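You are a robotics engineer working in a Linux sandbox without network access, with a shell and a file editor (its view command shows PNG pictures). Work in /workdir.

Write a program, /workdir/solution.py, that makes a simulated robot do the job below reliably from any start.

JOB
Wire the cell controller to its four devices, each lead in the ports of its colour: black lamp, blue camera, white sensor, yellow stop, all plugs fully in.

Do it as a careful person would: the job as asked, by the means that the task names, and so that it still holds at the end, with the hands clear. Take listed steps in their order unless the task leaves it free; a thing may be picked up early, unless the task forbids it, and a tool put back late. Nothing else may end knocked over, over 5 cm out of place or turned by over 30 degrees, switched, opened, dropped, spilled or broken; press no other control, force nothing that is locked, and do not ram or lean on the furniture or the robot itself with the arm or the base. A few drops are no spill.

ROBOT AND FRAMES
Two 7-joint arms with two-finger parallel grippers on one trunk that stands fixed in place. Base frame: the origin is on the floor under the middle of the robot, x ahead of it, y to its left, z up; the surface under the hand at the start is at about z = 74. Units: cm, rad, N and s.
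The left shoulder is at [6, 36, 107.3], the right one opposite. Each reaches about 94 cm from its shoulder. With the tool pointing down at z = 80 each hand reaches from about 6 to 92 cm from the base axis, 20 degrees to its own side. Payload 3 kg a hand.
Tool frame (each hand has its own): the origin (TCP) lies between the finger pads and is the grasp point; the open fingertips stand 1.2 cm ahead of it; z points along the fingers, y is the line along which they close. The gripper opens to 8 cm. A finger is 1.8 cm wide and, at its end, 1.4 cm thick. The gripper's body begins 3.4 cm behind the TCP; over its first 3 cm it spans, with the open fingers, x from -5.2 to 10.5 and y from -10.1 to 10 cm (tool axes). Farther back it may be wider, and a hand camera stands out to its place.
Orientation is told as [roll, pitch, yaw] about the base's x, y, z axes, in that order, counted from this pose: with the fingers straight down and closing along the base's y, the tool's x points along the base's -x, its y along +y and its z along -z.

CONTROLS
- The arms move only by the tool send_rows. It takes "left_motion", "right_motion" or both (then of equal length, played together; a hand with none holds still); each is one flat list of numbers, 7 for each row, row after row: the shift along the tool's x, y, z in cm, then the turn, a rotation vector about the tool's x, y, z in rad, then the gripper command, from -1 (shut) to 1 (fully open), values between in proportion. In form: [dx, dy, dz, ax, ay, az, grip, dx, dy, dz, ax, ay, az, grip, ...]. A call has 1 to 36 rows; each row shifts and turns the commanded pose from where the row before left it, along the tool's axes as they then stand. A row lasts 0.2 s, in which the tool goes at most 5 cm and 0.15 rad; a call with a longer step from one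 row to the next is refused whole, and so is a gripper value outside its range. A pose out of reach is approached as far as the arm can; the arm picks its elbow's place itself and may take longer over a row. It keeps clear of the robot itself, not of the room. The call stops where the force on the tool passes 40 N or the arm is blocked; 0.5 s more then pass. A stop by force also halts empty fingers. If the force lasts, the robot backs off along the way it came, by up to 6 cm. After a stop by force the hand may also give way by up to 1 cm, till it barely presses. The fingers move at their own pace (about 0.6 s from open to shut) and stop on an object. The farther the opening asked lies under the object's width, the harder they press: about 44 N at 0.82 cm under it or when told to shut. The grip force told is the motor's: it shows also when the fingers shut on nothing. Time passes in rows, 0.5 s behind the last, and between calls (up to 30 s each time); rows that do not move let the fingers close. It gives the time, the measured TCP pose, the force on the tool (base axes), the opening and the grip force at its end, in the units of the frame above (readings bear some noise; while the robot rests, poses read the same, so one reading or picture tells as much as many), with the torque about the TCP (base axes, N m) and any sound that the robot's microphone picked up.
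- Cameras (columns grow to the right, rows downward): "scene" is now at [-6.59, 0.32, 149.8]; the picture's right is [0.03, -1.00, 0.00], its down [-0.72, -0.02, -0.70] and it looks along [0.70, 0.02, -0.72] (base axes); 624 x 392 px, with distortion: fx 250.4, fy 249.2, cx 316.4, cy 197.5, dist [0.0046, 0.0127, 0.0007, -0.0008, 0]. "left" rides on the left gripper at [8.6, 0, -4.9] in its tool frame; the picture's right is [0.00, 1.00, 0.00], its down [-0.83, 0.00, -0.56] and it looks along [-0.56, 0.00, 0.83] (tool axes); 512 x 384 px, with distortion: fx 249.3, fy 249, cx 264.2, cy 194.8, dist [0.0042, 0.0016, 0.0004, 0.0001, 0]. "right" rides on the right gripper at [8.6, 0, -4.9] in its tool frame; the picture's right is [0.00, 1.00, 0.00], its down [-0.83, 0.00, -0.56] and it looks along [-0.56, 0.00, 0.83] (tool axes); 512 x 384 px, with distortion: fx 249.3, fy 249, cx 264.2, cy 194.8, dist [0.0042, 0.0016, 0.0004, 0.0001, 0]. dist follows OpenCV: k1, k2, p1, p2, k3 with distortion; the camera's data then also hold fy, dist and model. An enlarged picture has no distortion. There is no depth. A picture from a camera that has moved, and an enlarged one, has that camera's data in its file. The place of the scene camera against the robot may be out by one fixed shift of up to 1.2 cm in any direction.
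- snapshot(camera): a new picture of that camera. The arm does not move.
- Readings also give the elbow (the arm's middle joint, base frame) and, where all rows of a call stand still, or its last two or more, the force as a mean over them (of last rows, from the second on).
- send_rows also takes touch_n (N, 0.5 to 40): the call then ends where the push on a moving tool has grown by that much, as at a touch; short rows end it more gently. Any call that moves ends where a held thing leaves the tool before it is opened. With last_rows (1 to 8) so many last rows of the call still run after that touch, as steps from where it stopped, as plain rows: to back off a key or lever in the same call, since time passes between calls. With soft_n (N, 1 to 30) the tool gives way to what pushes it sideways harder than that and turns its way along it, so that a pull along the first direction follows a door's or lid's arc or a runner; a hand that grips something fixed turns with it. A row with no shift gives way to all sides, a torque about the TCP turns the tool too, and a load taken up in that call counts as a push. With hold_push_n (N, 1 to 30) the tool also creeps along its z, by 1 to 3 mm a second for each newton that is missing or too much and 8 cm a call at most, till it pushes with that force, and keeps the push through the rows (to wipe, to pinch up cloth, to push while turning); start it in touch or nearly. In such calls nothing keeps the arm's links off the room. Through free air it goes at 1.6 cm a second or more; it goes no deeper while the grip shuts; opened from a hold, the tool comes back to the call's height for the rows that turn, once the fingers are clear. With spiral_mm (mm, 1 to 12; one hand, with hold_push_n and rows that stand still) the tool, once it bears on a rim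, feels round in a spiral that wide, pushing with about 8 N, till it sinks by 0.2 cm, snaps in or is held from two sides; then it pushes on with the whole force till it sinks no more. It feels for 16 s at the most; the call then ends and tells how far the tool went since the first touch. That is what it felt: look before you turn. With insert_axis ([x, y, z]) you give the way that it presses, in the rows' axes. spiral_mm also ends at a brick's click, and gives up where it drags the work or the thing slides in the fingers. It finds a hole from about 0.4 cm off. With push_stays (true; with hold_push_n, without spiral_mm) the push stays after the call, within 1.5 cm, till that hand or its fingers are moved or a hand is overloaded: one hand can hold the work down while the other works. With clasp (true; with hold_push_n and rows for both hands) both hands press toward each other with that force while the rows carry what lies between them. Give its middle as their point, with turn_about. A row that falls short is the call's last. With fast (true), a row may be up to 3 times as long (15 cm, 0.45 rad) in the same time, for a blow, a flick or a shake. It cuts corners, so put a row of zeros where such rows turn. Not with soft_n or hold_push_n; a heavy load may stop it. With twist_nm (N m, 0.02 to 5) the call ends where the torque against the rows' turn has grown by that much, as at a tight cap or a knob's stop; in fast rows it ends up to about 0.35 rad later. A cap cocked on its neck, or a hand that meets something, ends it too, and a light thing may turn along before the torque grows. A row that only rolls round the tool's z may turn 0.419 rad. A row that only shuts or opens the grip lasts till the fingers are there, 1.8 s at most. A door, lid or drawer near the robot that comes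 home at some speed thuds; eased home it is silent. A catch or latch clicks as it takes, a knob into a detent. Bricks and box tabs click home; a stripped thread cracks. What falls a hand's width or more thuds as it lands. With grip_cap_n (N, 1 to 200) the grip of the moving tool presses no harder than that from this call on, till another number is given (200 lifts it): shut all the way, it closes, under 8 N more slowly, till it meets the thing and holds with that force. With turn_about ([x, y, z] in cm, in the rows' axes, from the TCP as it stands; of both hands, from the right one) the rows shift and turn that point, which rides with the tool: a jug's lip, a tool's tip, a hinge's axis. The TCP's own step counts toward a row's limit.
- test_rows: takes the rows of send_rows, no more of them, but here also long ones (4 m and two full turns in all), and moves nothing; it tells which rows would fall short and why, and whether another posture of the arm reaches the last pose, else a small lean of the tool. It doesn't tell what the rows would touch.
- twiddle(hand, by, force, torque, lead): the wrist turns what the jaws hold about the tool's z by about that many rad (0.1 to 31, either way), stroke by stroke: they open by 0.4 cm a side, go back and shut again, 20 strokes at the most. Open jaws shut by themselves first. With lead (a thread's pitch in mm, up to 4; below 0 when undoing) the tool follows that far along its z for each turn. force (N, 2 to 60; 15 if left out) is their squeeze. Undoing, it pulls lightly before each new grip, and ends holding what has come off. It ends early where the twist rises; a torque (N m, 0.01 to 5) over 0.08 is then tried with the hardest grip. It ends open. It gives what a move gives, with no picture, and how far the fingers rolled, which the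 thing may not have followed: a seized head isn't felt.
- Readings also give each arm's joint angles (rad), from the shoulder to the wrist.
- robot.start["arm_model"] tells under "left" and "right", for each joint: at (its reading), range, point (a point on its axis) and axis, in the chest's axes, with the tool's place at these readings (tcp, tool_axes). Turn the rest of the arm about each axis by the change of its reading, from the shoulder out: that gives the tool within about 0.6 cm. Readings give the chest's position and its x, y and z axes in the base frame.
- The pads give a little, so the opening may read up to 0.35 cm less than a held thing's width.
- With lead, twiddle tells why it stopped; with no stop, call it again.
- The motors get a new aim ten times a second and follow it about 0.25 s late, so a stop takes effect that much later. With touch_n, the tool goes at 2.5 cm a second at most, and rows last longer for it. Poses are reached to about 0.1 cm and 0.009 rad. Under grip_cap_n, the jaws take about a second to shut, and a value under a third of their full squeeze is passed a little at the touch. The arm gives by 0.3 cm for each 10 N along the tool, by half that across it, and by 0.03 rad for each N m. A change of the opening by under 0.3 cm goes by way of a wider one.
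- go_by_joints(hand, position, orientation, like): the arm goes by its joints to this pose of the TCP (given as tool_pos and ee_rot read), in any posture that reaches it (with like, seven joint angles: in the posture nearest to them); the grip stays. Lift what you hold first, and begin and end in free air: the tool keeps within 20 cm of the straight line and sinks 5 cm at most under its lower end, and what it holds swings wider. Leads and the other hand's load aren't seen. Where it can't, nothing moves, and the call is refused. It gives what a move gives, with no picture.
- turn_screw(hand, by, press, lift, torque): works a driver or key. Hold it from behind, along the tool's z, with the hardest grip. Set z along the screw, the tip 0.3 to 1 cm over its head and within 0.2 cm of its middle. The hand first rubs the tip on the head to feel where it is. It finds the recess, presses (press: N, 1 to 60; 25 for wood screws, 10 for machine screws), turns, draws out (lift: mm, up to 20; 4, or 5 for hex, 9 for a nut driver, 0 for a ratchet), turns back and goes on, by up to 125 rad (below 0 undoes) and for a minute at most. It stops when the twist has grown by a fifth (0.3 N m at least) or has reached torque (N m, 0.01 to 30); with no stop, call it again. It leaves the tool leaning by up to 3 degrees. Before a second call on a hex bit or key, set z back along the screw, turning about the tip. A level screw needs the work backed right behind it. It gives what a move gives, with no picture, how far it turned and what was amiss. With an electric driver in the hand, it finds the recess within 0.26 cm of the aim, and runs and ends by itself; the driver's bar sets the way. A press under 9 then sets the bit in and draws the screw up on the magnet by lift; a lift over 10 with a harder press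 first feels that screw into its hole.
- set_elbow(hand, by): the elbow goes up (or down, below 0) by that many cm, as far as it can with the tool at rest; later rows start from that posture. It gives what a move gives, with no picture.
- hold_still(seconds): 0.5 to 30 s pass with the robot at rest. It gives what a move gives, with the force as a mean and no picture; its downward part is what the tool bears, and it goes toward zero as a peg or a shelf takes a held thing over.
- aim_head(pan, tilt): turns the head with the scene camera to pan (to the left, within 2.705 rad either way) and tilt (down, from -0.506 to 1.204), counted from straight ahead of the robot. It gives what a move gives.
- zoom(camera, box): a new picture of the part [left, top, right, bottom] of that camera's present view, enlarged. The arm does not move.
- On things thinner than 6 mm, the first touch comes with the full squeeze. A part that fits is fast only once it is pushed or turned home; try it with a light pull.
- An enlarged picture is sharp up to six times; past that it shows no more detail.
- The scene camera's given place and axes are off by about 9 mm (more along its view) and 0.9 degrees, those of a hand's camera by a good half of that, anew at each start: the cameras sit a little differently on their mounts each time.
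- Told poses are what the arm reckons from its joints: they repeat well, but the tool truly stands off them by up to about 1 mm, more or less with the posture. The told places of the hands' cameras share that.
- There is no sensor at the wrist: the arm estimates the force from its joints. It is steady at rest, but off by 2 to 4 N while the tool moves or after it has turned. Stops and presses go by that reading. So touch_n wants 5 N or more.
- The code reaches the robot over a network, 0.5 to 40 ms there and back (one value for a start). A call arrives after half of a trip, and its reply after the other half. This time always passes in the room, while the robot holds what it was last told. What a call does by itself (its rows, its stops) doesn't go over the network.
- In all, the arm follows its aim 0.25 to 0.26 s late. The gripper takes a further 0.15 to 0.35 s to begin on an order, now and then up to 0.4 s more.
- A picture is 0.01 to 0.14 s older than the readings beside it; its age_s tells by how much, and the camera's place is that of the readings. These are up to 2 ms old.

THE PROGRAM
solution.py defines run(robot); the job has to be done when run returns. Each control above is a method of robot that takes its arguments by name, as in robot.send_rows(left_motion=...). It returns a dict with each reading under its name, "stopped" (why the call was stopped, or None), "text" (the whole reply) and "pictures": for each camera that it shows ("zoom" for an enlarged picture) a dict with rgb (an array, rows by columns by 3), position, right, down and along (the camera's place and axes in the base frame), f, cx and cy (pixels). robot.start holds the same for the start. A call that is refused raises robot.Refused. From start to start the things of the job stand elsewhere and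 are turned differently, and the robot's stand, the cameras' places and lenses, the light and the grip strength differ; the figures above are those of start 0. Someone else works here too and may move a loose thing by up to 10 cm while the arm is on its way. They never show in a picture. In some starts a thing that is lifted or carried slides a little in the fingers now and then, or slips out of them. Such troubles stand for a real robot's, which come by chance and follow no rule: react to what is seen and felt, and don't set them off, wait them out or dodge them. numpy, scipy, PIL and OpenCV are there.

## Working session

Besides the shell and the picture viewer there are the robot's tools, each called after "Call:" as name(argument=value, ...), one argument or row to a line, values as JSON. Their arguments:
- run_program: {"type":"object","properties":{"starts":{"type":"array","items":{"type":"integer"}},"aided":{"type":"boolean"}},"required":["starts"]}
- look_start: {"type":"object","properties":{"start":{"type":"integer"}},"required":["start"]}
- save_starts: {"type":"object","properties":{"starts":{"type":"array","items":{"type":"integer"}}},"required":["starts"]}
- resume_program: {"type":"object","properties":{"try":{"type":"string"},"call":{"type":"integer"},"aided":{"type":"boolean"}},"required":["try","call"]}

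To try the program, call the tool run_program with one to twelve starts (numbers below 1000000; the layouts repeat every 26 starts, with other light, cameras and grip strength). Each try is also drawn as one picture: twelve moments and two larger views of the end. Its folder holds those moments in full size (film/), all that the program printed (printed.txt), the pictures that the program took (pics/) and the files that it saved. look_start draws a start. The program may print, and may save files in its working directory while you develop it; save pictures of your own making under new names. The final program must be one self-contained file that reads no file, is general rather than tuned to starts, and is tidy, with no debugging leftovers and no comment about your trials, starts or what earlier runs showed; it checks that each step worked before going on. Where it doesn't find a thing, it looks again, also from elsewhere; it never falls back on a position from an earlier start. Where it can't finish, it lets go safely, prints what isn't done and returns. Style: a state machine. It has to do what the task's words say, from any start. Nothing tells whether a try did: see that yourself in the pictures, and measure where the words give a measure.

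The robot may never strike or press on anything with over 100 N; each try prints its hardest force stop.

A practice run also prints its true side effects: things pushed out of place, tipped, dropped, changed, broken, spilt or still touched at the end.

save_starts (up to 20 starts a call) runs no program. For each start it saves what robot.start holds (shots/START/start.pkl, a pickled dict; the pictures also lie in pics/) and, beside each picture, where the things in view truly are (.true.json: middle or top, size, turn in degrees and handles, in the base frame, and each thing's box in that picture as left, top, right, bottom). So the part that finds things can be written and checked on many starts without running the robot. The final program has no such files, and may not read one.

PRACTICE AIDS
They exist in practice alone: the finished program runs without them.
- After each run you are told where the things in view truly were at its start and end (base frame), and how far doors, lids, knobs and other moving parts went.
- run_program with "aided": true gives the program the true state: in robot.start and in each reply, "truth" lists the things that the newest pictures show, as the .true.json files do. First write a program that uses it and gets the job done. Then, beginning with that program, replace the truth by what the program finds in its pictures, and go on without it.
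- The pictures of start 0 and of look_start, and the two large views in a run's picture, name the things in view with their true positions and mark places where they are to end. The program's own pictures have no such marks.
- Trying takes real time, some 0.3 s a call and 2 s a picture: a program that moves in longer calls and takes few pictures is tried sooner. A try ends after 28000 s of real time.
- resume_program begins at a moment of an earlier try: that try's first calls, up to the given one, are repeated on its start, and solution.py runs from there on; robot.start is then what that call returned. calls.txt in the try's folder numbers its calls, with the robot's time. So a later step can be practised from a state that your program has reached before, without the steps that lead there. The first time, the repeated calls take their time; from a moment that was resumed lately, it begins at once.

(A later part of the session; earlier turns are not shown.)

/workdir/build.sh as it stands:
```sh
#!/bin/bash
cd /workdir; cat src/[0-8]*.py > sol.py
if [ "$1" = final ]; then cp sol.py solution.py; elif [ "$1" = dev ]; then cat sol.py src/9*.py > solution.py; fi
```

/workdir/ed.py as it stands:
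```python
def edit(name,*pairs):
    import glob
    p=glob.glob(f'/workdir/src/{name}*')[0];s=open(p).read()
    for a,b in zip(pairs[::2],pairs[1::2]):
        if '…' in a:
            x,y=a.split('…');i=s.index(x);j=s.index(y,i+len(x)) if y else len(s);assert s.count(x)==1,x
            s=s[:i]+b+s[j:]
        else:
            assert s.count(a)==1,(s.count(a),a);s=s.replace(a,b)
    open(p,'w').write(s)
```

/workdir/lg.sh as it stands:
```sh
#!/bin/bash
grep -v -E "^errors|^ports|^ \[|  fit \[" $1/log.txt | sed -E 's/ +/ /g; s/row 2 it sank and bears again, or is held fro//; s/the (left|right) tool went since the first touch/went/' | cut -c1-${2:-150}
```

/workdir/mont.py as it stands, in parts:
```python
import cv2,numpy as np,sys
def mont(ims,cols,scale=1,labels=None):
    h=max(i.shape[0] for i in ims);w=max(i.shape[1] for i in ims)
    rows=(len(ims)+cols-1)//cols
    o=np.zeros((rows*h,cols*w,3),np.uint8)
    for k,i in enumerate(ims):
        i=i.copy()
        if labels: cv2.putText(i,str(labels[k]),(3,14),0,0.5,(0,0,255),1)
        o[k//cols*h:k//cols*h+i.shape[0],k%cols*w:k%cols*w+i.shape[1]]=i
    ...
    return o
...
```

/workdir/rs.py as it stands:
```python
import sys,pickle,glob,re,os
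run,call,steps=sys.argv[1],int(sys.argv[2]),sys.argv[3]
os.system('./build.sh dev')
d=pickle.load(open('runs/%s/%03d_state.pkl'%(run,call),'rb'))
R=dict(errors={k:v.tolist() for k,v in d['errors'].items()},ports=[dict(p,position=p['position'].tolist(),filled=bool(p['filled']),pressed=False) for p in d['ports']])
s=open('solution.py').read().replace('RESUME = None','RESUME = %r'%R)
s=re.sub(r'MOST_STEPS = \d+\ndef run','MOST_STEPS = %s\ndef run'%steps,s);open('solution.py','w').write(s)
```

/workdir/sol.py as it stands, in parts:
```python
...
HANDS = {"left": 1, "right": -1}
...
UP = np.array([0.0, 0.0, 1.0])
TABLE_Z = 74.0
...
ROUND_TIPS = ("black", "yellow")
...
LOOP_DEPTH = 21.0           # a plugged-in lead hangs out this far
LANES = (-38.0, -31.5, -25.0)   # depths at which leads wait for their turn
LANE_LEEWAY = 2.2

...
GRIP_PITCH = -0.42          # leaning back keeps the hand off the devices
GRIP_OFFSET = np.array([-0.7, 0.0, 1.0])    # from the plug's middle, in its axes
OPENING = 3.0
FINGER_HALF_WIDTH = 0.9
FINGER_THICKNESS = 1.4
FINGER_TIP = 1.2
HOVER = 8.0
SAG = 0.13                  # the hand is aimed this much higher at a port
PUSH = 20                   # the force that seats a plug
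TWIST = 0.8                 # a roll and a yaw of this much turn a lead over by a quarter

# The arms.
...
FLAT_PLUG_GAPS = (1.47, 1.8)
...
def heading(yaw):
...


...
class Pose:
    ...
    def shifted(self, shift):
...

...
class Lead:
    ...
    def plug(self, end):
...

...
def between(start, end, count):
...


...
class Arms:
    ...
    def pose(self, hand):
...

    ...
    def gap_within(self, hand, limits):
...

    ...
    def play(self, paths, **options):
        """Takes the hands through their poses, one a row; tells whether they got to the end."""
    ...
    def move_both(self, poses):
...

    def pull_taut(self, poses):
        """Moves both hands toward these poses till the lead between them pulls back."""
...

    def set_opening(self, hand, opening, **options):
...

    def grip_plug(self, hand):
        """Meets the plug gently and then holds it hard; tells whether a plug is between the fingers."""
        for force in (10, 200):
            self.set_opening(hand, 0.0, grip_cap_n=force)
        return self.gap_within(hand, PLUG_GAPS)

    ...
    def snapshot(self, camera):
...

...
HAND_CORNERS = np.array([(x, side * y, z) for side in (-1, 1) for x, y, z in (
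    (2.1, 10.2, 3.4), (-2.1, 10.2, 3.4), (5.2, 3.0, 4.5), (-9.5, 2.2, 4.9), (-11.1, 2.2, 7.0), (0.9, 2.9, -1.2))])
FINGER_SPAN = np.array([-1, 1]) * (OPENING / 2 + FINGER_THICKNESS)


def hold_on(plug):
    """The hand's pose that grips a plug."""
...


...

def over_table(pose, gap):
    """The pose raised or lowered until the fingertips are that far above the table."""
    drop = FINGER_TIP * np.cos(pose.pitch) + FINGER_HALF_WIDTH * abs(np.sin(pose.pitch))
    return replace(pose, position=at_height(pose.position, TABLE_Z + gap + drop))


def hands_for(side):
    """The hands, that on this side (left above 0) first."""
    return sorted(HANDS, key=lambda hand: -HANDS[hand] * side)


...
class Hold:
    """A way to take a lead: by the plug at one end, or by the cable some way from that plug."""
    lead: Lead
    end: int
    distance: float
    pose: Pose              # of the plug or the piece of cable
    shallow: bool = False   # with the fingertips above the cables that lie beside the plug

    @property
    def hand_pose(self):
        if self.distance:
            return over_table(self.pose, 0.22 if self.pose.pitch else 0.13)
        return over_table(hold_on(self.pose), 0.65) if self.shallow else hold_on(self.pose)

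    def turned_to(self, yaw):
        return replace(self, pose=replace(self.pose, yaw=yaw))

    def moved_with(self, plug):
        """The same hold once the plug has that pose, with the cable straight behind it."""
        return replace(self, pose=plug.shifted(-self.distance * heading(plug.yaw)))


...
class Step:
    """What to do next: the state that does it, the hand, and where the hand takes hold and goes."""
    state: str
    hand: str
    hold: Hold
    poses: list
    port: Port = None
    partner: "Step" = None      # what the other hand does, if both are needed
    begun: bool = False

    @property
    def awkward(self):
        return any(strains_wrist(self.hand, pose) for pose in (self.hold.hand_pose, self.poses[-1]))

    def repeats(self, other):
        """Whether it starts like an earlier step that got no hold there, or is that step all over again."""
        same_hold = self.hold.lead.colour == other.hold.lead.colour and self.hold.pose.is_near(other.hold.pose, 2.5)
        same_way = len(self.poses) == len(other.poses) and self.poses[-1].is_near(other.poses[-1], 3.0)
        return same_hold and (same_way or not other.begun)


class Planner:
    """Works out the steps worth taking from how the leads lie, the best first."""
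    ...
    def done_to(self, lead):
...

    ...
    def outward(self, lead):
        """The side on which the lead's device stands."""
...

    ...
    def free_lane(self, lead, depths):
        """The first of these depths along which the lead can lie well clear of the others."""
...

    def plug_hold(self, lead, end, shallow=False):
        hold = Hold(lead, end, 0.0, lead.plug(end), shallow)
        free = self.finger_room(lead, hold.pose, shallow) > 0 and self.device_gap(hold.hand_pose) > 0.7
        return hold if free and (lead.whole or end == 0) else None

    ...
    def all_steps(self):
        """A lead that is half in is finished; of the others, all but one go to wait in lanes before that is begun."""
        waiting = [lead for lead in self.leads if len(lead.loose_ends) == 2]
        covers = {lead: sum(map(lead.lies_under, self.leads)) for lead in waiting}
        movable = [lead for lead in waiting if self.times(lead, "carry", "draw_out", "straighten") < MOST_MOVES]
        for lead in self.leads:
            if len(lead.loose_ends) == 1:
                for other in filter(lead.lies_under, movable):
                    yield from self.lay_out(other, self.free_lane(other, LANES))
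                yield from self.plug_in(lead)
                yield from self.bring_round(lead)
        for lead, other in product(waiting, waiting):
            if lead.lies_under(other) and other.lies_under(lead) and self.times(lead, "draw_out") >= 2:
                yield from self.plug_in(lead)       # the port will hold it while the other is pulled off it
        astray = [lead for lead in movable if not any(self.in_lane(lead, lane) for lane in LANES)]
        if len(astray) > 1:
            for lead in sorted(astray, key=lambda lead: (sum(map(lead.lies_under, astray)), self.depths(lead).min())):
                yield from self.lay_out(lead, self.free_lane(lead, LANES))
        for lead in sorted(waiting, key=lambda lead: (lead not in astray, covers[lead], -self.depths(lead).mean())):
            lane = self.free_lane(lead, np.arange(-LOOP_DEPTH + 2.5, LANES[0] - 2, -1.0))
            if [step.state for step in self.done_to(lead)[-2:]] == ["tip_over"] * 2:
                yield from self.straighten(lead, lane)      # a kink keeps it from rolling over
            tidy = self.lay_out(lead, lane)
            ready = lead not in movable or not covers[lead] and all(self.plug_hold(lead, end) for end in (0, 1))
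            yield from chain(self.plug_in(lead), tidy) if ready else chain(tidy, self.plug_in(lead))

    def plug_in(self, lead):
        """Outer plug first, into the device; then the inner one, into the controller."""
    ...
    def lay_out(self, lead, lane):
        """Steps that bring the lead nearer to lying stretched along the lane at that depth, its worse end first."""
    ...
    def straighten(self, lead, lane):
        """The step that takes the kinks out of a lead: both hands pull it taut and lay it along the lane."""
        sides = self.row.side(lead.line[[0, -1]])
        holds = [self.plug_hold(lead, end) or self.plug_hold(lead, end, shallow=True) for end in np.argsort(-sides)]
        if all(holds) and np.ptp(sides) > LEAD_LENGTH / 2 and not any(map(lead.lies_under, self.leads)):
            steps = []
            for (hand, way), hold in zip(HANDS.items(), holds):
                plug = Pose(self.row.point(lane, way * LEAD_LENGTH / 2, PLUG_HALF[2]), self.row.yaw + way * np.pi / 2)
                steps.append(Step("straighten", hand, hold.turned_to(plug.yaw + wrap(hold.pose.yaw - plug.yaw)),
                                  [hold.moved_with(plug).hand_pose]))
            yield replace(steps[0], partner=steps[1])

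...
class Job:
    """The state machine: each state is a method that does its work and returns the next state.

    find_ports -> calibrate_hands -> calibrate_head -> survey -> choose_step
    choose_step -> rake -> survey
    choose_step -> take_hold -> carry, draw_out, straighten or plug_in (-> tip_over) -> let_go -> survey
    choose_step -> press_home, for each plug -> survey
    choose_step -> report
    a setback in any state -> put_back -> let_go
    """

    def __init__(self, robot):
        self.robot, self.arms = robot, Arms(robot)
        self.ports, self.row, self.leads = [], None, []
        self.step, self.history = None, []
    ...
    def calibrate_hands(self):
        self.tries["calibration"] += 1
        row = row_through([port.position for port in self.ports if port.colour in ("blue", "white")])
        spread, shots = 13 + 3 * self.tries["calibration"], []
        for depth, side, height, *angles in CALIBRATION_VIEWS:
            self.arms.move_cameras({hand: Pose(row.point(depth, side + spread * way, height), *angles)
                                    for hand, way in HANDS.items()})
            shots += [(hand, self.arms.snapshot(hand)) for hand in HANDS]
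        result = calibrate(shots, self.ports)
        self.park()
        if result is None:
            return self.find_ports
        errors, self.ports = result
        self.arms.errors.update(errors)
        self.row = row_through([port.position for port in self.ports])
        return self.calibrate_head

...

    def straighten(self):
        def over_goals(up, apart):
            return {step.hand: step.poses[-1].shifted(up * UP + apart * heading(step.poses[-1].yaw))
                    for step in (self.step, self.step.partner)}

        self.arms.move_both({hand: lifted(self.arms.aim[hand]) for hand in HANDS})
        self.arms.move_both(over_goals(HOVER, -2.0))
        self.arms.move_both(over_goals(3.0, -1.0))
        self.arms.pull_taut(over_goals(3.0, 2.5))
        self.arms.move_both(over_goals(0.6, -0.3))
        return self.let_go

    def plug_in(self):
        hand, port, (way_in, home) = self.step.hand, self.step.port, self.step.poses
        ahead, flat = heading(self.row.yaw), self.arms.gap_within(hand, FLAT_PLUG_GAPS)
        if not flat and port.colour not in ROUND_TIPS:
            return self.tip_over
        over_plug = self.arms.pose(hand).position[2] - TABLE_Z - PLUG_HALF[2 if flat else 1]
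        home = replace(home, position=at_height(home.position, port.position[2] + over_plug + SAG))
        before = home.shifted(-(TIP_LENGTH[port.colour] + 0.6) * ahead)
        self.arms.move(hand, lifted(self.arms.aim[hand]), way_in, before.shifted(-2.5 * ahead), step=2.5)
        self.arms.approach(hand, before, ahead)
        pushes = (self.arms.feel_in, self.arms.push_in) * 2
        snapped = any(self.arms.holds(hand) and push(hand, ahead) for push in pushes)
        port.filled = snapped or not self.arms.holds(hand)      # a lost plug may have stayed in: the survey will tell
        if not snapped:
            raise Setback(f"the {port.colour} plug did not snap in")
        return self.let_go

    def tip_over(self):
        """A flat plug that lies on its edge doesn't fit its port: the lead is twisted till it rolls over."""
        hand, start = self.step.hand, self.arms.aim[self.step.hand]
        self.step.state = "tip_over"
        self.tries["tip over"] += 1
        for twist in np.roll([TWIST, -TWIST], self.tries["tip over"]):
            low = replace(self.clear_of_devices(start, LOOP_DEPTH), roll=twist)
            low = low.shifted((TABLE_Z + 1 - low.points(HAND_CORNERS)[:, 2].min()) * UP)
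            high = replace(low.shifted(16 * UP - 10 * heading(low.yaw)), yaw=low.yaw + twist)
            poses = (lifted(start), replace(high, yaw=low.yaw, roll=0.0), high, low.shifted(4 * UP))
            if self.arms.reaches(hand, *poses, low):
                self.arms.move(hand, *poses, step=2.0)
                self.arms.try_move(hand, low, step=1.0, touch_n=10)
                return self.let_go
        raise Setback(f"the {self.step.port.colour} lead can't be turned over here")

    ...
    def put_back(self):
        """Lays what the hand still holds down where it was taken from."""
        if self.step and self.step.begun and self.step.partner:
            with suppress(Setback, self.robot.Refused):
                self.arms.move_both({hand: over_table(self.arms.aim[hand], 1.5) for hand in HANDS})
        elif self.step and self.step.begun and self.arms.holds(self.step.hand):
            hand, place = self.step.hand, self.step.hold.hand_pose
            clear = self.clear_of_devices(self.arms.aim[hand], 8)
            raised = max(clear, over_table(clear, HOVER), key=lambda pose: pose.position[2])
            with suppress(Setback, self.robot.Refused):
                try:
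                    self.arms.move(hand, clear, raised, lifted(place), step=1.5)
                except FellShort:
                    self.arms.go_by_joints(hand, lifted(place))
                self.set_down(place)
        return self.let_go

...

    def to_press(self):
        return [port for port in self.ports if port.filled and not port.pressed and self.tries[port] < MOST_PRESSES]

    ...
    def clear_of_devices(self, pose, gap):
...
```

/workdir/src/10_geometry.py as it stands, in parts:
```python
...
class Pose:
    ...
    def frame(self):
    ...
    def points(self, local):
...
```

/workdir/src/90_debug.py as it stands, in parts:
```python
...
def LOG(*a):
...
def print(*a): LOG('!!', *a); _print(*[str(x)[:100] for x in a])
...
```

```bash
cd /workdir && cat > e1.py <<'EOF'
from ed import edit
edit('70',
'''    def straighten(self):…    def plug_in''',
'''    def straighten(self):
        goals = {step.hand: step.poses[-1] for step in (self.step, self.step.partner)}
        self.arms.move_both(spread(self.arms.aim, HOVER, -1.0))
        self.arms.move_both(spread(goals, HOVER, -2.0))
        self.arms.move_both(spread(goals, 3.0, -1.0))
        self.arms.creep_both(spread(goals, 3.0, 2.5))
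        self.arms.creep_both(spread(self.arms.aim, -2.4, -0.1))
        for hand in HANDS:
            self.arms.set_opening(hand, OPENING)
        self.arms.move_both(spread(self.arms.aim, HOVER, 0.0))
        return self.survey

''',
'''    choose_step -> take_hold -> carry, draw_out, straighten or plug_in (-> tip_over) -> let_go -> survey
''', '''    choose_step -> take_hold -> straighten -> survey
    choose_step -> take_hold -> carry, draw_out or plug_in (-> tip_over) -> let_go -> survey
''',
'''        spread, shots = 13 + 3 * self.tries["calibration"], []
''', '''        apart, shots = 13 + 3 * self.tries["calibration"], []
''', 'side + spread * way', 'side + apart * way')
edit('50', '''    def pull_taut(self, poses):…    def set_opening(''', '''    def creep_both(self, poses):
        """Moves both hands slowly toward these poses till either meets with resistance."""
        self.play({hand: between(self.aim[hand], pose, 24) for hand, pose in poses.items()}, touch_n=12)

''')
edit('60', '''def over_table(''', '''def spread(poses, up, apart):
    """The poses of both hands at the two ends of a lead, raised and each moved outward."""
    return {hand: pose.shifted(up * UP + apart * heading(pose.yaw)) for hand, pose in poses.items()}


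def over_table(''')
EOF
python3 e1.py && grep -n "spread" src/*.py | grep -v "spread(" ; python3 rs.py 036_start410 533 8
```

```text
(no output)
```

Call:
resume_program(
  try="036_start410",
  call=533,
)

```text
start 410: the program ran to its end; ended at 1172 s after 184 calls; force stops 0; side effects: none; picture: runs/040_start410/film.png
truly, at the start (base frame, cm): yellow lead middle [49.8, 5.8, 74.3]; yellow plug middle [48.0, 30.7, 74.7], turned 4.0 degrees; yellow plug middle [51.3, -19.1, 74.7], turned -176.0 degrees; blue lead middle [69.6, 10.7, 74.3]; blue plug middle [67.5, 34.7, 74.7], turned 5.0 degrees; blue plug middle [71.9, -13.4, 74.7], turned -175.0 degrees; black lead middle [68.4, -7.2, 74.3]; black plug middle [62.8, 16.1, 74.7], turned 13.0 degrees; black plug middle [73.8, -30.6, 74.7], turned -167.0 degrees; white lead middle [67.4, -1.0, 74.3]; white plug middle [69.6, 22.8, 74.7], turned -5.0 degrees; white plug middle [65.5, -24.9, 74.7], turned 175.0 degrees; palm cover middle [57.0, -52.9, 74.4], turned -2.0 degrees
truly, at the end (base frame, cm): yellow lead middle [64.6, -16.5, 75.9]; yellow plug middle [76.5, -3.0, 78.0], turned -90.0 degrees; yellow plug middle [76.5, -30.0, 78.0], turned -90.0 degrees; blue lead middle [51.3, 1.9, 74.7]; blue plug middle [55.8, 23.7, 74.8], turned -38.0 degrees; blue plug middle [51.8, -22.2, 74.8], turned -132.0 degrees; black lead middle [38.2, -8.0, 74.3]; black plug middle [39.1, 15.9, 74.7], turned -16.0 degrees; black plug middle [38.5, -31.9, 74.7], turned -178.0 degrees; white lead middle [44.8, -0.9, 74.7]; white plug middle [45.6, -24.7, 74.7], turned -3.0 degrees; white plug middle [46.2, 22.8, 74.7], turned 176.0 degrees; palm cover middle [57.0, -52.9, 74.4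], turned -2.0 degrees; thumb nut middle [67.5, -51.5, 74.7], turned 90.0 degrees; gripper palm middle [55.7, -65.0, 76.0], turned -87.0 degrees; thumb nut middle [73.7, -51.5, 74.7], turned 90.0 degrees
Not done: these plugs are not fully in: white, white, blue, blue, black, black.
steps 8 setbacks 0
```

```bash
cd /workdir && ./lg.sh runs/040_start410 170; python3 mont.py v/a.png 5 0.56 runs/040_start410/map*.png
```

```text
#8 t=864 straighten white left d=0.0 [46.14 12.93 1.28] -> [45.43 23.23 1.57] 
 #26 row 17 changed by as much as was asked; the c {} [45.54, 23.63, 78.67] [-1.1, -6.8, -0.6]
#35 t=909 carry blue left d=0.0 [57.33 24.34 0.36] -> [53.38 23.64 1.5 ] 
 gap 1.35 z 75.7
#52 t=936 carry blue right d=0.0 shallow [ 57.36 -22.86 -1.66] -> [ 53.41 -25.07 -1.5 ] 
 gap 1.35 z 76.02
#69 t=964 plug_in blue left d=0.0 [55.13 20.13 0.83] -> [74.73 19.92 0. ] 
 gap 1.35 z 75.67
#79 tip_over
#86 t=998 plug_in blue left d=0.0 [55.94 18.54 0.28] -> [74.73 19.92 0. ] 
 gap 1.35 z 75.68
#96 tip_over
#103 t=1023 straighten blue left d=0.0 [55.73 22.54 0.24] -> [53.43 23.23 1.57] W<B 
 gap 1.35 z 75.71
 gap 1.32 z 76.06
 #121 row 18 changed by as much as was asked; the c {} [53.54, 23.69, 78.73] [-0.8, -5.8, -0.4]
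#131 t=1074 plug_in blue left d=0.0 [54.13 22.73 1.2 ] -> [74.73 19.92 0. ] 
 gap 1.35 z 75.74
#141 tip_over
#148 t=1108 plug_in blue left d=0.0 [57.93 21.74 0.74] -> [74.73 19.92 0. ] 
 gap 1.35 z 75.73
#158 tip_over
!! Not done: these plugs are not fully in: white, white, blue, blue, black, black.
```

View /workdir/v/a.png

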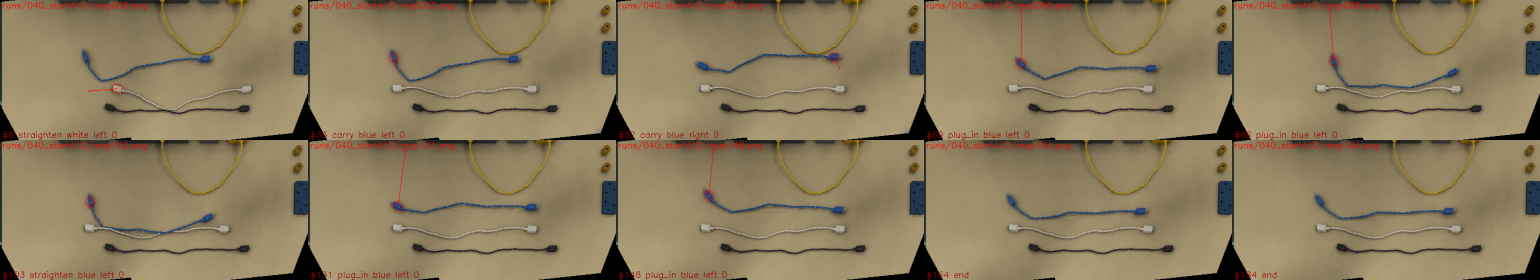

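```bash
cd /workdir && sed -n '1,90p' src/10_geometry.py && cat > src/91_test.py <<'EOF'
ROLL = 1.1
def straighten(self):
    goals = {step.hand: step.poses[-1] for step in (self.step, self.step.partner)}
    self.arms.move_both(spread(self.arms.aim, HOVER, -1.0))
    rolled = {h: replace(p, roll=-ROLL * HANDS[h]) for h, p in goals.items()}
    rolled = {h: p.shifted((TABLE_Z + 1.2 - p.points(HAND_CORNERS)[:, 2].min()) * UP) for h, p in rolled.items()}
    LOG('rolled', [p.numbers for p in rolled.values()], [p.frame[:, 2] for p in rolled.values()])
    self.arms.move_both(spread(goals, HOVER + 2, -2.0))
    self.arms.move_both(spread(rolled, 3.0, -1.0))
    self.arms.creep_both(spread(rolled, 3.0, 2.5))
    self.arms.creep_both(spread(self.arms.aim, -2.4, -0.1))
    self.arms.snapshot('scene')
    self.arms.opening = dict.fromkeys(HANDS, OPENING)
    self.arms.move_both(dict(self.arms.aim))
    self.arms.move_both(spread(self.arms.aim, HOVER, 0.0))
    return self.survey
Job.straighten = straighten
def all_steps(s):
    lead = next(l for l in s.leads if l.colour == 'blue')
    yield from s.straighten(lead, -22)
Planner.all_steps = all_steps
Job.to_press = lambda s: []
EOF
python3 rs.py 036_start410 533 1
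```

```text
# ---------------------------------------------------------------- geometry

def turn(axis, angle):
    return Rotation.from_euler(axis, angle).as_matrix()


def heading(yaw):
    return np.array([np.cos(yaw), np.sin(yaw), 0.0])


def wrap(angle):
    return (angle + np.pi) % (2 * np.pi) - np.pi


def at_height(point, z):
    return np.array([point[0], point[1], z])


FINGERS_DOWN = np.diag([-1.0, 1.0, -1.0])


@dataclass
class View:
    """A picture with the camera that took it; axes holds right, down, along as rows."""
    rgb: np.ndarray
    position: np.ndarray
    axes: np.ndarray
    focal: np.ndarray
    centre: np.ndarray
    dist: np.ndarray

    @classmethod
    def of(cls, picture):
        axes = np.array([picture[k] for k in ("right", "down", "along")], float)
        dist = picture.get("dist")
        return cls(np.asarray(picture["rgb"], np.float32), np.array(picture["position"], float),
                   Rotation.from_matrix(axes).as_matrix(),
                   np.array([picture["f"], picture.get("fy", picture["f"])], float),
                   np.array([picture["cx"], picture["cy"]], float),
                   np.zeros(5) if dist is None else np.array(dist, float))

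    def corrected(self, error):
        """The view with its mounting error (a shift and a turn, in camera axes) taken out."""
        return replace(self, position=self.position + error[:3] @ self.axes,
                       axes=Rotation.from_rotvec(error[3:]).as_matrix().T @ self.axes)

    def project(self, points):
        local = (np.asarray(points) - self.position) @ self.axes.T
        depth = np.maximum(local[..., 2], 0.5)
        x, y = np.clip(local[..., 0] / depth, -3, 3), np.clip(local[..., 1] / depth, -3, 3)
        if self.dist.any():
            k1, k2, p1, p2, k3 = self.dist
            r = x * x + y * y
            x, y = (x * k + 2 * p1 * x * y + p2 * (r + 2 * x * x),
                    y * k + 2 * p2 * x * y + p1 * (r + 2 * y * y))
        return np.stack([x, y], -1) * self.focal + self.centre

    def shows(self, points):
        pixels = self.project(points)
        return ((pixels >= 1) & (pixels <= np.array(self.rgb.shape[1::-1]) - 2)).all(-1)

    def sample(self, points, image=None):
        """The values of the picture, or of an image made from it, at a 2-D grid of points."""
        return cv2.remap(self.rgb if image is None else image, self.project(points).astype(np.float32),
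                         None, cv2.INTER_LINEAR, borderMode=cv2.BORDER_REPLICATE)

    def slide_to(self, point, z):
        """The place at height z that looks the same as the point."""
        way = point - self.position
        return self.position + way * (z - self.position[2]) / way[2]


@dataclass
class Row:
    """The front plane of the devices. Its axes: into the devices, to the left, up from the table."""
    origin: np.ndarray
    yaw: float

    def point(self, depth, side, height):
        return self.origin + np.stack(np.broadcast_arrays(depth, side, height), -1) @ turn("z", self.yaw).T

    def local(self, points):
        return (np.asarray(points) - self.origin) @ turn("z", self.yaw)

    def side(self, point):
        return self.local(point)[..., 1]
```

Call:
resume_program(
  try="036_start410",
  call=533,
)

```text
start 410: the program ran to its end; ended at 918 s after 37 calls; force stops 1, the hardest at 40 N; side effects: none; picture: runs/041_start410/film.png
truly, at the start (base frame, cm): yellow lead middle [49.8, 5.8, 74.3]; yellow plug middle [48.0, 30.7, 74.7], turned 4.0 degrees; yellow plug middle [51.3, -19.1, 74.7], turned -176.0 degrees; blue lead middle [69.6, 10.7, 74.3]; blue plug middle [67.5, 34.7, 74.7], turned 5.0 degrees; blue plug middle [71.9, -13.4, 74.7], turned -175.0 degrees; black lead middle [68.4, -7.2, 74.3]; black plug middle [62.8, 16.1, 74.7], turned 13.0 degrees; black plug middle [73.8, -30.6, 74.7], turned -167.0 degrees; white lead middle [67.4, -1.0, 74.3]; white plug middle [69.6, 22.8, 74.7], turned -5.0 degrees; white plug middle [65.5, -24.9, 74.7], turned 175.0 degrees; palm cover middle [57.0, -52.9, 74.4], turned -2.0 degrees
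truly, at the end (base frame, cm): yellow lead middle [64.6, -16.5, 75.9]; yellow plug middle [76.5, -3.0, 78.0], turned -90.0 degrees; yellow plug middle [76.5, -30.0, 78.0], turned -90.0 degrees; blue lead middle [56.0, 0.6, 74.6]; blue plug middle [52.5, 23.2, 75.3], turned -164.0 degrees; blue plug middle [57.9, -23.4, 74.7], turned 8.0 degrees; black lead middle [38.2, -8.0, 74.3]; black plug middle [39.1, 15.9, 74.7], turned -16.0 degrees; black plug middle [38.5, -31.9, 74.7], turned -178.0 degrees; white lead middle [42.2, -9.5, 74.7]; white plug middle [45.5, -32.7, 74.7], turned 5.0 degrees; white plug middle [45.6, 13.0, 74.7], turned 166.0 degrees; palm cover middle [57.0, -52.9, 74.4], turned -2.0 degrees; thumb nut middle [67.5, -51.5, 74.7], turned 90.0 degrees; gripper palm middle [55.7, -65.0, 76.0], turned -87.0 degrees; thumb nut middle [73.7, -51.5, 74.7], turned 90.0 degrees
straighten: an arm fell short of its aim
Not done: these plugs are not fully in: white, white, yellow, blue, yellow, blue, black, black.
steps 1 setbacks 1
```

```bash
cd /workdir && ./lg.sh runs/041_start410 270; python3 mont.py v/a.png 3 0.8 runs/041_start410/map*.png $(ls runs/041_start410/pics/*scene.png | tail -1) $(ls runs/041_start410/pics/*zoom.png | tail -2)
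```

```text
#8 t=864 straighten blue left d=0.0 [57.33 24.34 0.36] -> [54.93 23.23 1.57] 
 gap 1.35 z 75.66
 gap 1.32 z 76.12
rolled [array([54.93, 23.23, 83.27, 1.57, -0.42, -1.1 ]), array([ 54.96, -23.37, 83.27, -1.57, -0.42, 1.1 ])] [array([-0.81, -0.41, 0.41]), array([-0.81, 0.41, 0.41])]
 #25 miss [ 0.02 0.09 -0.09 0. -0. -0.1 ] [1.723, 1.093, -0.932, 2.508, 1.072, -0.298, 1.895] []
 #26 miss [ 0.02 0.11 -0.09 -0. -0. -0.1 ] [1.721, 1.091, -0.932, 2.508, 1.07, -0.298, 1.895] []
!! straighten: an arm fell short of its aim
 #27 row 4 passed its limit at 40 N (the readings {} [55.01, 22.08, 81.35] [-1.6, 1.9, -2.0]
 #32 miss [ -1.52 -25.12 -19.29 1.54 -0.25 -1.1 ] [2.208, 1.506, -0.958, 2.559, 1.433, 0.052, 2.005] []
 #33 miss [ -1.53 -25.08 -19.29 1.54 -0.25 -1.1 ] [2.208, 1.506, -0.958, 2.559, 1.435, 0.052, 2.004] []
!! Not done: these plugs are not fully in: white, white, yellow, blue, yellow, blue, black, black.
```

View /workdir/v/a.png

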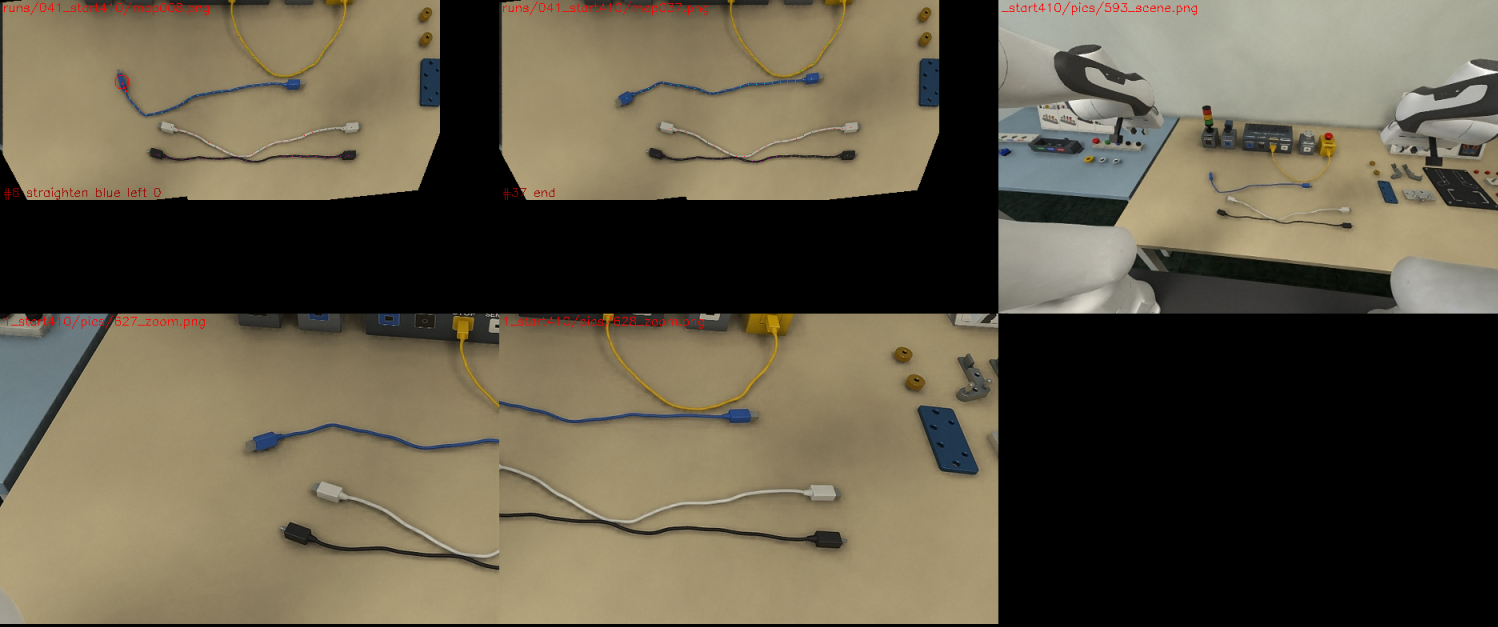

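```bash
cd /workdir && rm src/91_test.py && cat > e1.py <<'EOF'
from ed import edit
edit('00', '''FINGER_HALF_WIDTH = 0.9
FINGER_THICKNESS = 1.4
FINGER_TIP = 1.2
''', '''FINGER_THICKNESS = 1.4
''', '''TWIST = 0.8                 # a roll and a yaw of this much turn a lead over by a quarter
''', '''ROLL = 1.0                  # both hands roll a lead this far to turn it over by a quarter
TWIST = 0.8                 # one hand takes a roll and a yaw of this much for it
''')
edit('60', '''    (2.1, 10.2, 3.4), (-2.1, 10.2, 3.4), (5.2, 3.0, 4.5), (-9.5, 2.2, 4.9), (-11.1, 2.2, 7.0), (0.9, 2.9, -1.2))])
''', '''    (2.1, 10.2, 3.4), (-2.1, 10.2, 3.4), (5.2, 3.0, 4.5), (-9.5, 2.2, 4.9), (-11.1, 2.2, 7.0),
    (0.9, 2.9, -1.2), (-0.9, 2.9, -1.2))])
''',
'''    """The pose raised or lowered until the fingertips…def hands_for''',
'''    """The hand's pose raised or lowered until its lowest corner is that far above the table."""
    return pose.shifted((TABLE_Z + gap - pose.points(HAND_CORNERS)[:, 2].min()) * UP)


''',
'''def spread(…def over_table''', '',
'''def hands_for(''', '''def spread(poses, apart, gap):
    """The poses of the hands at the two ends of a lead, each moved outward and set that far above the table."""
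    return {hand: over_table(pose.shifted(apart * heading(pose.yaw)), gap) for hand, pose in poses.items()}


def hands_for(''',
'''    begun: bool = False
''', '''    begun: bool = False
    on_edge: bool = False       # it found a flat plug on its edge, which doesn't fit the port
''',
'''        for lead in self.leads:
            if len(lead.loose_ends) == 1:
''', '''        for lead in self.leads:
            if any(step.on_edge for step in self.done_to(lead)[-1:]):
                yield from self.straighten(lead, self.free_lane(lead, FRONT_LANES)) if lead in waiting else ()
                yield from (replace(step, state="tip_over") for step in self.plug_in(lead))
            if len(lead.loose_ends) == 1:
''',
'''            lane = self.free_lane(lead, np.arange…            ready =''',
'''            tidy = self.lay_out(lead, self.free_lane(lead, FRONT_LANES))
''')
edit('00', '''LANE_LEEWAY''', '''FRONT_LANES = np.arange(2.5 - LOOP_DEPTH, LANES[0] - 2, -1.0)     # for the lead whose turn it is
LANE_LEEWAY''')
edit('70',
'''    choose_step -> take_hold -> carry, draw_out or plug_in (-> tip_over) -> let_go -> survey
''', '''    choose_step -> take_hold -> carry, draw_out, tip_over or plug_in -> let_go -> survey
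''',
'''    def straighten(self):…    def plug_in''',
'''    def straighten(self):
        """Pulls the lead taut, and rolls it over if it lies on edge."""
        goals = {step.hand: replace(step.poses[-1], roll=-ROLL * HANDS[step.hand] * self.on_edge(step.hand))
                 for step in (self.step, self.step.partner)}
        self.arms.move_both(spread(self.arms.aim, -1.0, HOVER))
        self.arms.move_both(spread({hand: replace(goal, roll=0.0) for hand, goal in goals.items()}, -2.0, HOVER))
        with suppress(FellShort):
            self.arms.move_both(spread(goals, -1.0, 3.5))
        self.arms.creep_both(spread(self.arms.aim, 3.5, 3.5))
        self.arms.creep_both(spread(self.arms.aim, -0.1, 1.2))
        self.arms.open_both()
        with suppress(FellShort):
            self.arms.move_both(spread(self.arms.aim, 0.0, HOVER))
        return self.survey

''',
'''        if not flat and port.colour not in ROUND_TIPS:
            return self.tip_over
''', '''        self.step.on_edge = self.on_edge(hand)
        if self.step.on_edge:
            return self.let_go
''',
'''        """A flat plug that lies on its edge doesn't fit its port: the lead is twisted till it rolls over."""
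''', '''        """Twists the lead with one hand till it rolls over."""
''',
'''        self.step.state = "tip_over"
''', '',
'''            low = replace(self.clear_of_devices(start, LOOP_DEPTH), roll=twist)
            low = low.shifted((TABLE_Z + 1 - low.points(HAND_CORNERS)[:, 2].min()) * UP)
''', '''            low = over_table(replace(self.clear_of_devices(start, LOOP_DEPTH), roll=twist), 1.0)
''',
'''                self.arms.move_both({hand: over_table(self.arms.aim[hand], 1.5) for hand in HANDS})
''', '''                self.arms.creep_both(spread(self.arms.aim, 0.0, 1.2))
''',
'''    def to_press(self):''', '''    def on_edge(self, hand):
        return self.step.hold.lead.colour not in ROUND_TIPS and not self.arms.gap_within(hand, FLAT_PLUG_GAPS)

    def to_press(self):''')
edit('50', '''    def grip_plug(''', '''    def open_both(self):
        self.opening = dict.fromkeys(HANDS, OPENING)
        self.play({hand: [self.aim[hand]] * 3 for hand in HANDS})

    def grip_plug(''')
EOF
python3 e1.py && grep -n "FINGER_TIP\|FINGER_HALF" src/*.py; python3 rs.py 036_start410 533 8
```

```text
(no output)
```

Call:
resume_program(
  try="036_start410",
  call=533,
)

```text
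start 410: the program ran to its end; ended at 1164 s after 186 calls; force stops 0; side effects: none; picture: runs/042_start410/film.png
truly, at the start (base frame, cm): yellow lead middle [49.8, 5.8, 74.3]; yellow plug middle [48.0, 30.7, 74.7], turned 4.0 degrees; yellow plug middle [51.3, -19.1, 74.7], turned -176.0 degrees; blue lead middle [69.6, 10.7, 74.3]; blue plug middle [67.5, 34.7, 74.7], turned 5.0 degrees; blue plug middle [71.9, -13.4, 74.7], turned -175.0 degrees; black lead middle [68.4, -7.2, 74.3]; black plug middle [62.8, 16.1, 74.7], turned 13.0 degrees; black plug middle [73.8, -30.6, 74.7], turned -167.0 degrees; white lead middle [67.4, -1.0, 74.3]; white plug middle [69.6, 22.8, 74.7], turned -5.0 degrees; white plug middle [65.5, -24.9, 74.7], turned 175.0 degrees; palm cover middle [57.0, -52.9, 74.4], turned -2.0 degrees
truly, at the end (base frame, cm): yellow lead middle [64.6, -16.5, 75.8]; yellow plug middle [76.5, -3.0, 78.0], turned -90.0 degrees; yellow plug middle [76.5, -30.0, 78.0], turned -90.0 degrees; blue lead middle [53.3, -1.0, 74.7]; blue plug middle [56.2, 22.2, 74.8], turned -63.0 degrees; blue plug middle [51.0, -25.0, 74.8], turned -36.0 degrees; black lead middle [38.2, -8.0, 74.3]; black plug middle [39.1, 15.9, 74.7], turned -16.0 degrees; black plug middle [38.5, -31.9, 74.7], turned -178.0 degrees; white lead middle [45.2, 0.3, 74.7]; white plug middle [46.2, -23.5, 74.7], turned -3.0 degrees; white plug middle [45.6, 24.1, 74.7], turned -179.0 degrees; palm cover middle [57.0, -52.9, 74.4], turned -2.0 degrees; thumb nut middle [67.5, -51.5, 74.7], turned 90.0 degrees; gripper palm middle [55.7, -65.0, 76.0], turned -87.0 degrees; thumb nut middle [73.7, -51.5, 74.7], turned 90.0 degrees
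Not done: these plugs are not fully in: white, white, blue, blue, black, black.
steps 8 setbacks 0
```

```bash
cd /workdir && ./lg.sh runs/042_start410 170; python3 mont.py v/a.png 5 0.56 runs/042_start410/map*.png
```

```text
#8 t=864 straighten white left d=0.0 [46.14 12.93 1.28] -> [45.43 23.23 1.57] 
 #26 row 17 changed by as much as was asked; the c {} [45.56, 23.69, 79.07] [0.3, -6.2, -1.1]
#34 t=907 carry blue left d=0.0 [57.33 24.34 0.36] -> [53.38 23.64 1.5 ] 
 gap 1.35 z 75.71
#51 t=935 carry blue right d=0.0 shallow [ 57.56 -22.86 -1.62] -> [ 53.41 -25.07 -1.5 ] 
 gap 1.32 z 76.18
#68 t=963 plug_in blue left d=0.0 [54.93 20.13 0.86] -> [74.73 19.92 0. ] 
 gap 1.35 z 75.61
#83 t=981 straighten blue left d=0.0 [54.93 20.13 0.85] -> [53.43 23.23 1.57] 
 gap 1.35 z 75.66
 gap 1.35 z 75.72
 #100 miss [-0.02 -0.55 -0.81 0. -0. 0.56] [1.665, 0.761, -1.1, 2.519, 0.319, 0.197, 2.075] []
 #101 miss [-0.02 -0.54 -0.82 0. -0. 0.56] [1.665, 0.761, -1.1, 2.519, 0.319, 0.197, 2.075] []
 #102 row 20 changed by as much as was asked; the c {} [53.43, 23.62, 80.95] [0.3, -5.4, -2.2]
 #103 row 24 the arm was blocked (arm near the othe {} [53.33, 23.51, 78.05] [1.1, -3.4, 1.1]
#111 t=1033 plug_in blue left d=0.0 [55.93 23.74 1.1 ] -> [74.73 19.92 0. ] 
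 gap 1.35 z 75.67
#126 t=1053 straighten blue left d=0.0 [55.93 23.74 1.11] -> [53.43 23.23 1.57] 
 gap 1.35 z 75.7
 gap 1.35 z 75.68
 #143 miss [-0. -0.52 -0.7 0. -0. 0.54] [1.676, 0.771, -1.103, 2.524, 0.339, 0.182, 2.072] []
 #144 miss [-0.01 -0.5 -0.71 0. -0. 0.54] [1.676, 0.771, -1.103, 2.524, 0.337, 0.182, 2.072] []
 #145 row 20 changed by as much as was asked; the c {} [53.54, 23.61, 81.22] [-1.2, -5.3, -0.1]
 #146 row 20 the arm was blocked (arm near the othe {} [53.59, 23.52, 78.62] [0.6, -3.1, -1.2]
#154 t=1108 plug_in blue left d=0.0 [ 51.56 -25.07 -1.8 ] -> [74.74 8.6 0. ] 
 gap 1.35 z 75.79
!! Not done: these plugs are not fully in: white, white, blue, blue, black, black.
```

View /workdir/v/a.png

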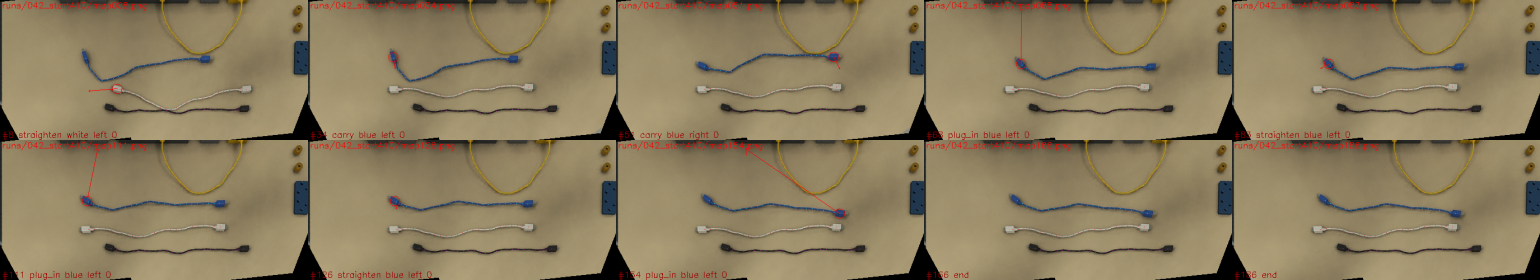

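```bash
cd /workdir && cat > e1.py <<'EOF'
from ed import edit
edit('60', '''    shallow: bool = False   # with the fingertips above the cables that lie beside the plug
''', '''    shallow: bool = False   # with the fingertips above the cables that lie beside the plug
    pitch: float = GRIP_PITCH
''',
'''        return over_table(hold_on(self.pose), 0.65) if self.shallow else hold_on(self.pose)
''', '''        return over_table(replace(hold_on(self.pose), pitch=self.pitch), 0.65 if self.shallow else 0.24)
''',
'''    def plug_hold(self, lead, end, shallow=False):
        hold = Hold(lead, end, 0.0, lead.plug(end), shallow)
''', '''    def plug_hold(self, lead, end, shallow=False, pitch=GRIP_PITCH):
        hold = Hold(lead, end, 0.0, lead.plug(end), shallow, pitch)
''',
'''        holds = [self.plug_hold(lead, end) or self.plug_hold(lead, end, shallow=True) for end in np.argsort(-sides)]
''', '''        holds = [self.plug_hold(lead, end, False, APART_PITCH) or self.plug_hold(lead, end, True, APART_PITCH)
                 for end in np.argsort(-sides)]
''')
edit('00', '''GRIP_OFFSET''', '''APART_PITCH = 0.2           # leaning outward keeps the arms apart when both hold a lead
GRIP_OFFSET''')
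EOF
python3 e1.py; python3 -c "
import numpy as np; print(1.7-1.2*np.cos(.42)-.9*np.sin(.42))"; python3 rs.py 042_start410 67 8
```

```text
0.23730886387161693
```

Call:
resume_program(
  try="042_start410",
  call=600,
)

```text
start 410: the program ran to its end; ended at 1300 s after 196 calls; force stops 0; side effects: none; picture: runs/043_start410/film.png
truly, at the start (base frame, cm): yellow lead middle [49.8, 5.8, 74.3]; yellow plug middle [48.0, 30.7, 74.7], turned 4.0 degrees; yellow plug middle [51.3, -19.1, 74.7], turned -176.0 degrees; blue lead middle [69.6, 10.7, 74.3]; blue plug middle [67.5, 34.7, 74.7], turned 5.0 degrees; blue plug middle [71.9, -13.4, 74.7], turned -175.0 degrees; black lead middle [68.4, -7.2, 74.3]; black plug middle [62.8, 16.1, 74.7], turned 13.0 degrees; black plug middle [73.8, -30.6, 74.7], turned -167.0 degrees; white lead middle [67.4, -1.0, 74.3]; white plug middle [69.6, 22.8, 74.7], turned -5.0 degrees; white plug middle [65.5, -24.9, 74.7], turned 175.0 degrees; palm cover middle [57.0, -52.9, 74.4], turned -2.0 degrees
truly, at the end (base frame, cm): yellow lead middle [64.6, -16.5, 75.8]; yellow plug middle [76.5, -3.0, 78.0], turned -90.0 degrees; yellow plug middle [76.5, -30.0, 78.0], turned -90.0 degrees; blue lead middle [55.2, -2.7, 74.7]; blue plug middle [59.6, 19.3, 74.8], turned -71.0 degrees; blue plug middle [59.1, -26.3, 74.8], turned -110.0 degrees; black lead middle [38.2, -8.0, 74.3]; black plug middle [39.1, 15.9, 74.7], turned -16.0 degrees; black plug middle [38.5, -31.9, 74.7], turned -178.0 degrees; white lead middle [45.2, 0.3, 74.7]; white plug middle [46.2, -23.5, 74.7], turned -3.0 degrees; white plug middle [45.6, 24.1, 74.7], turned -179.0 degrees; palm cover middle [57.0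, -52.9, 74.4], turned -2.0 degrees; thumb nut middle [67.5, -51.5, 74.7], turned 90.0 degrees; gripper palm middle [55.7, -65.0, 76.0], turned -87.0 degrees; thumb nut middle [73.7, -51.5, 74.7], turned 90.0 degrees
straighten: stopped in row 8 (left hand): the arm was blocked (arm near the other arm); the commande
Not done: these plugs are not fully in: white, white, blue, blue, black, black.
steps 8 setbacks 1
```

```bash
cd /workdir && ./lg.sh runs/043_start410 170; python3 mont.py v/a.png 5 0.56 runs/043_start410/map*.png
```

```text
#7 t=964 plug_in blue left d=0.0 [54.93 20.13 0.86] -> [74.73 19.92 0. ] 
 gap 1.35 z 75.68
#22 t=983 straighten blue left d=0.0 [54.93 20.13 0.84] -> [53.43 23.23 1.57] 
 gap 1.35 z 75.61
 gap 1.35 z 75.68
 #39 miss [ 0.12 0.18 -0.08 0.01 -0.01 -0.12] [1.688, 0.789, -1.173, 2.519, 2.82, 0.595, -0.361] []
 #40 miss [ 0.1 0.2 -0.09 0. -0. -0.12] [1.686, 0.789, -1.173, 2.519, 2.819, 0.595, -0.36] []
 #41 row 18 changed by as much as was asked; the c {} [53.51, 23.7, 84.41] [-1.0, -6.0, -0.4]
 #42 row 22 the arm was blocked (upper arm on the {'the left forearm leant on something, up to 34 N': '', 'hardest press of base, trunk or arm so far': '34 N'} [53.79, 23
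 #43 None {'the left forearm leant on something, up to 16 N': '', 'heard': 'thud', 'hardest press of base, trunk or arm so far': '34 N'} [53.77, 23.72, 83.48] [0.3, 1.4, 
#50 t=1043 plug_in blue left d=0.0 [59.13 20.54 0.69] -> [74.73 19.92 0. ] 
 gap 1.35 z 75.67
#64 t=1059 straighten blue left d=0.0 [59.13 20.54 0.69] -> [53.43 23.23 1.57] 
 gap 1.35 z 75.64
 gap 1.35 z 75.7
 #81 miss [-0.02 0.14 0.01 0. -0. -0.07] [1.791, 0.965, -1.21, 2.552, 2.854, 0.674, -0.211] []
 #82 miss [-0.02 0.12 -0.01 0. -0. -0.07] [1.791, 0.963, -1.21, 2.55, 2.852, 0.674, -0.209] []
 #83 row 11 the arm was blocked (arm near the othe {'hardest press of base, trunk or arm so far': '34 N'} [53.45, 22.89, 84.53] [-1.2, -0.2, 0.3]
 #84 miss [0.01 0.09 2.56 0. 0. 0. ] [2.04, 1.569, -1.182, 2.615, 2.868, 0.869, 0.401] []
 #85 miss [0.01 0.09 2.56 0. 0. 0. ] [2.04, 1.569, -1.182, 2.615, 2.868, 0.869, 0.401] []
 #86 None {'heard': 'thud', 'hardest press of base, trunk or arm so far': '34 N'} [53.46, 22.88, 84.52] [0.0, 0.4, 0.0]
#93 t=1117 plug_in blue left d=0.0 [65.14 19.34 0.54] -> [74.73 19.92 0. ] 
 gap 1.35 z 75.74
#107 t=1133 straighten blue left d=0.0 [64.94 19.34 0.55] -> [53.43 23.23 1.57] 
 gap 1.35 z 75.6
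 gap 1.35 z 75.62
 #124 row 8 the arm was blocked (arm near the other {'hardest press of base, trunk or arm so far': '34 N'} [53.37, 22.11, 84.3] [-1.4, -0.4, -2.6]
!! straighten: stopped in row 8 (left hand): the arm was blocked (arm near the other arm); the commanded pose is now the measured one
#135 t=1191 plug_in blue left d=0.0 [60.13 23.34 0.88] -> [74.73 19.92 0. ] 
 gap 1.35 z 75.66
#149 t=1207 straighten blue left d=0.0 [59.93 23.34 0.94] -> [53.43 23.23 1.57] 
 gap 1.35 z 75.6
 gap 1.35 z 75.6
 #166 miss [ 0.03 -0.1 -0.04 -0. -0. 0.09] [1.707, 0.81, -1.18, 2.529, 2.861, 0.613, -0.372] []
 #167 miss [ 0.03 -0.1 -0.05 -0. -0.01 0.1 ] [1.705, 0.808, -1.178, 2.527, 2.857, 0.609, -0.37] []
 #168 row 18 changed by as much as was asked; the c {'hardest press of base, trunk or arm so far': '34 N'} [53.54, 23.73, 84.03] [-1.2, -6.1, 1.6]
 #169 row 11 the arm was blocked (forearm on the ot {'the left upper arm leant on something, up to 23 N': '', 'hardest press of base, trunk or arm so far': '34 N'} [53.55
 #170 None {'the left upper arm leant on something, up to 11 N': '', 'heard': 'thud', 'hardest press of base, trunk or arm so far': '34 N'} [53.55, 23.7, 83.17] [-0.5, 0.
!! Not done: these plugs are not fully in: white, white, blue, blue, black, black.
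```

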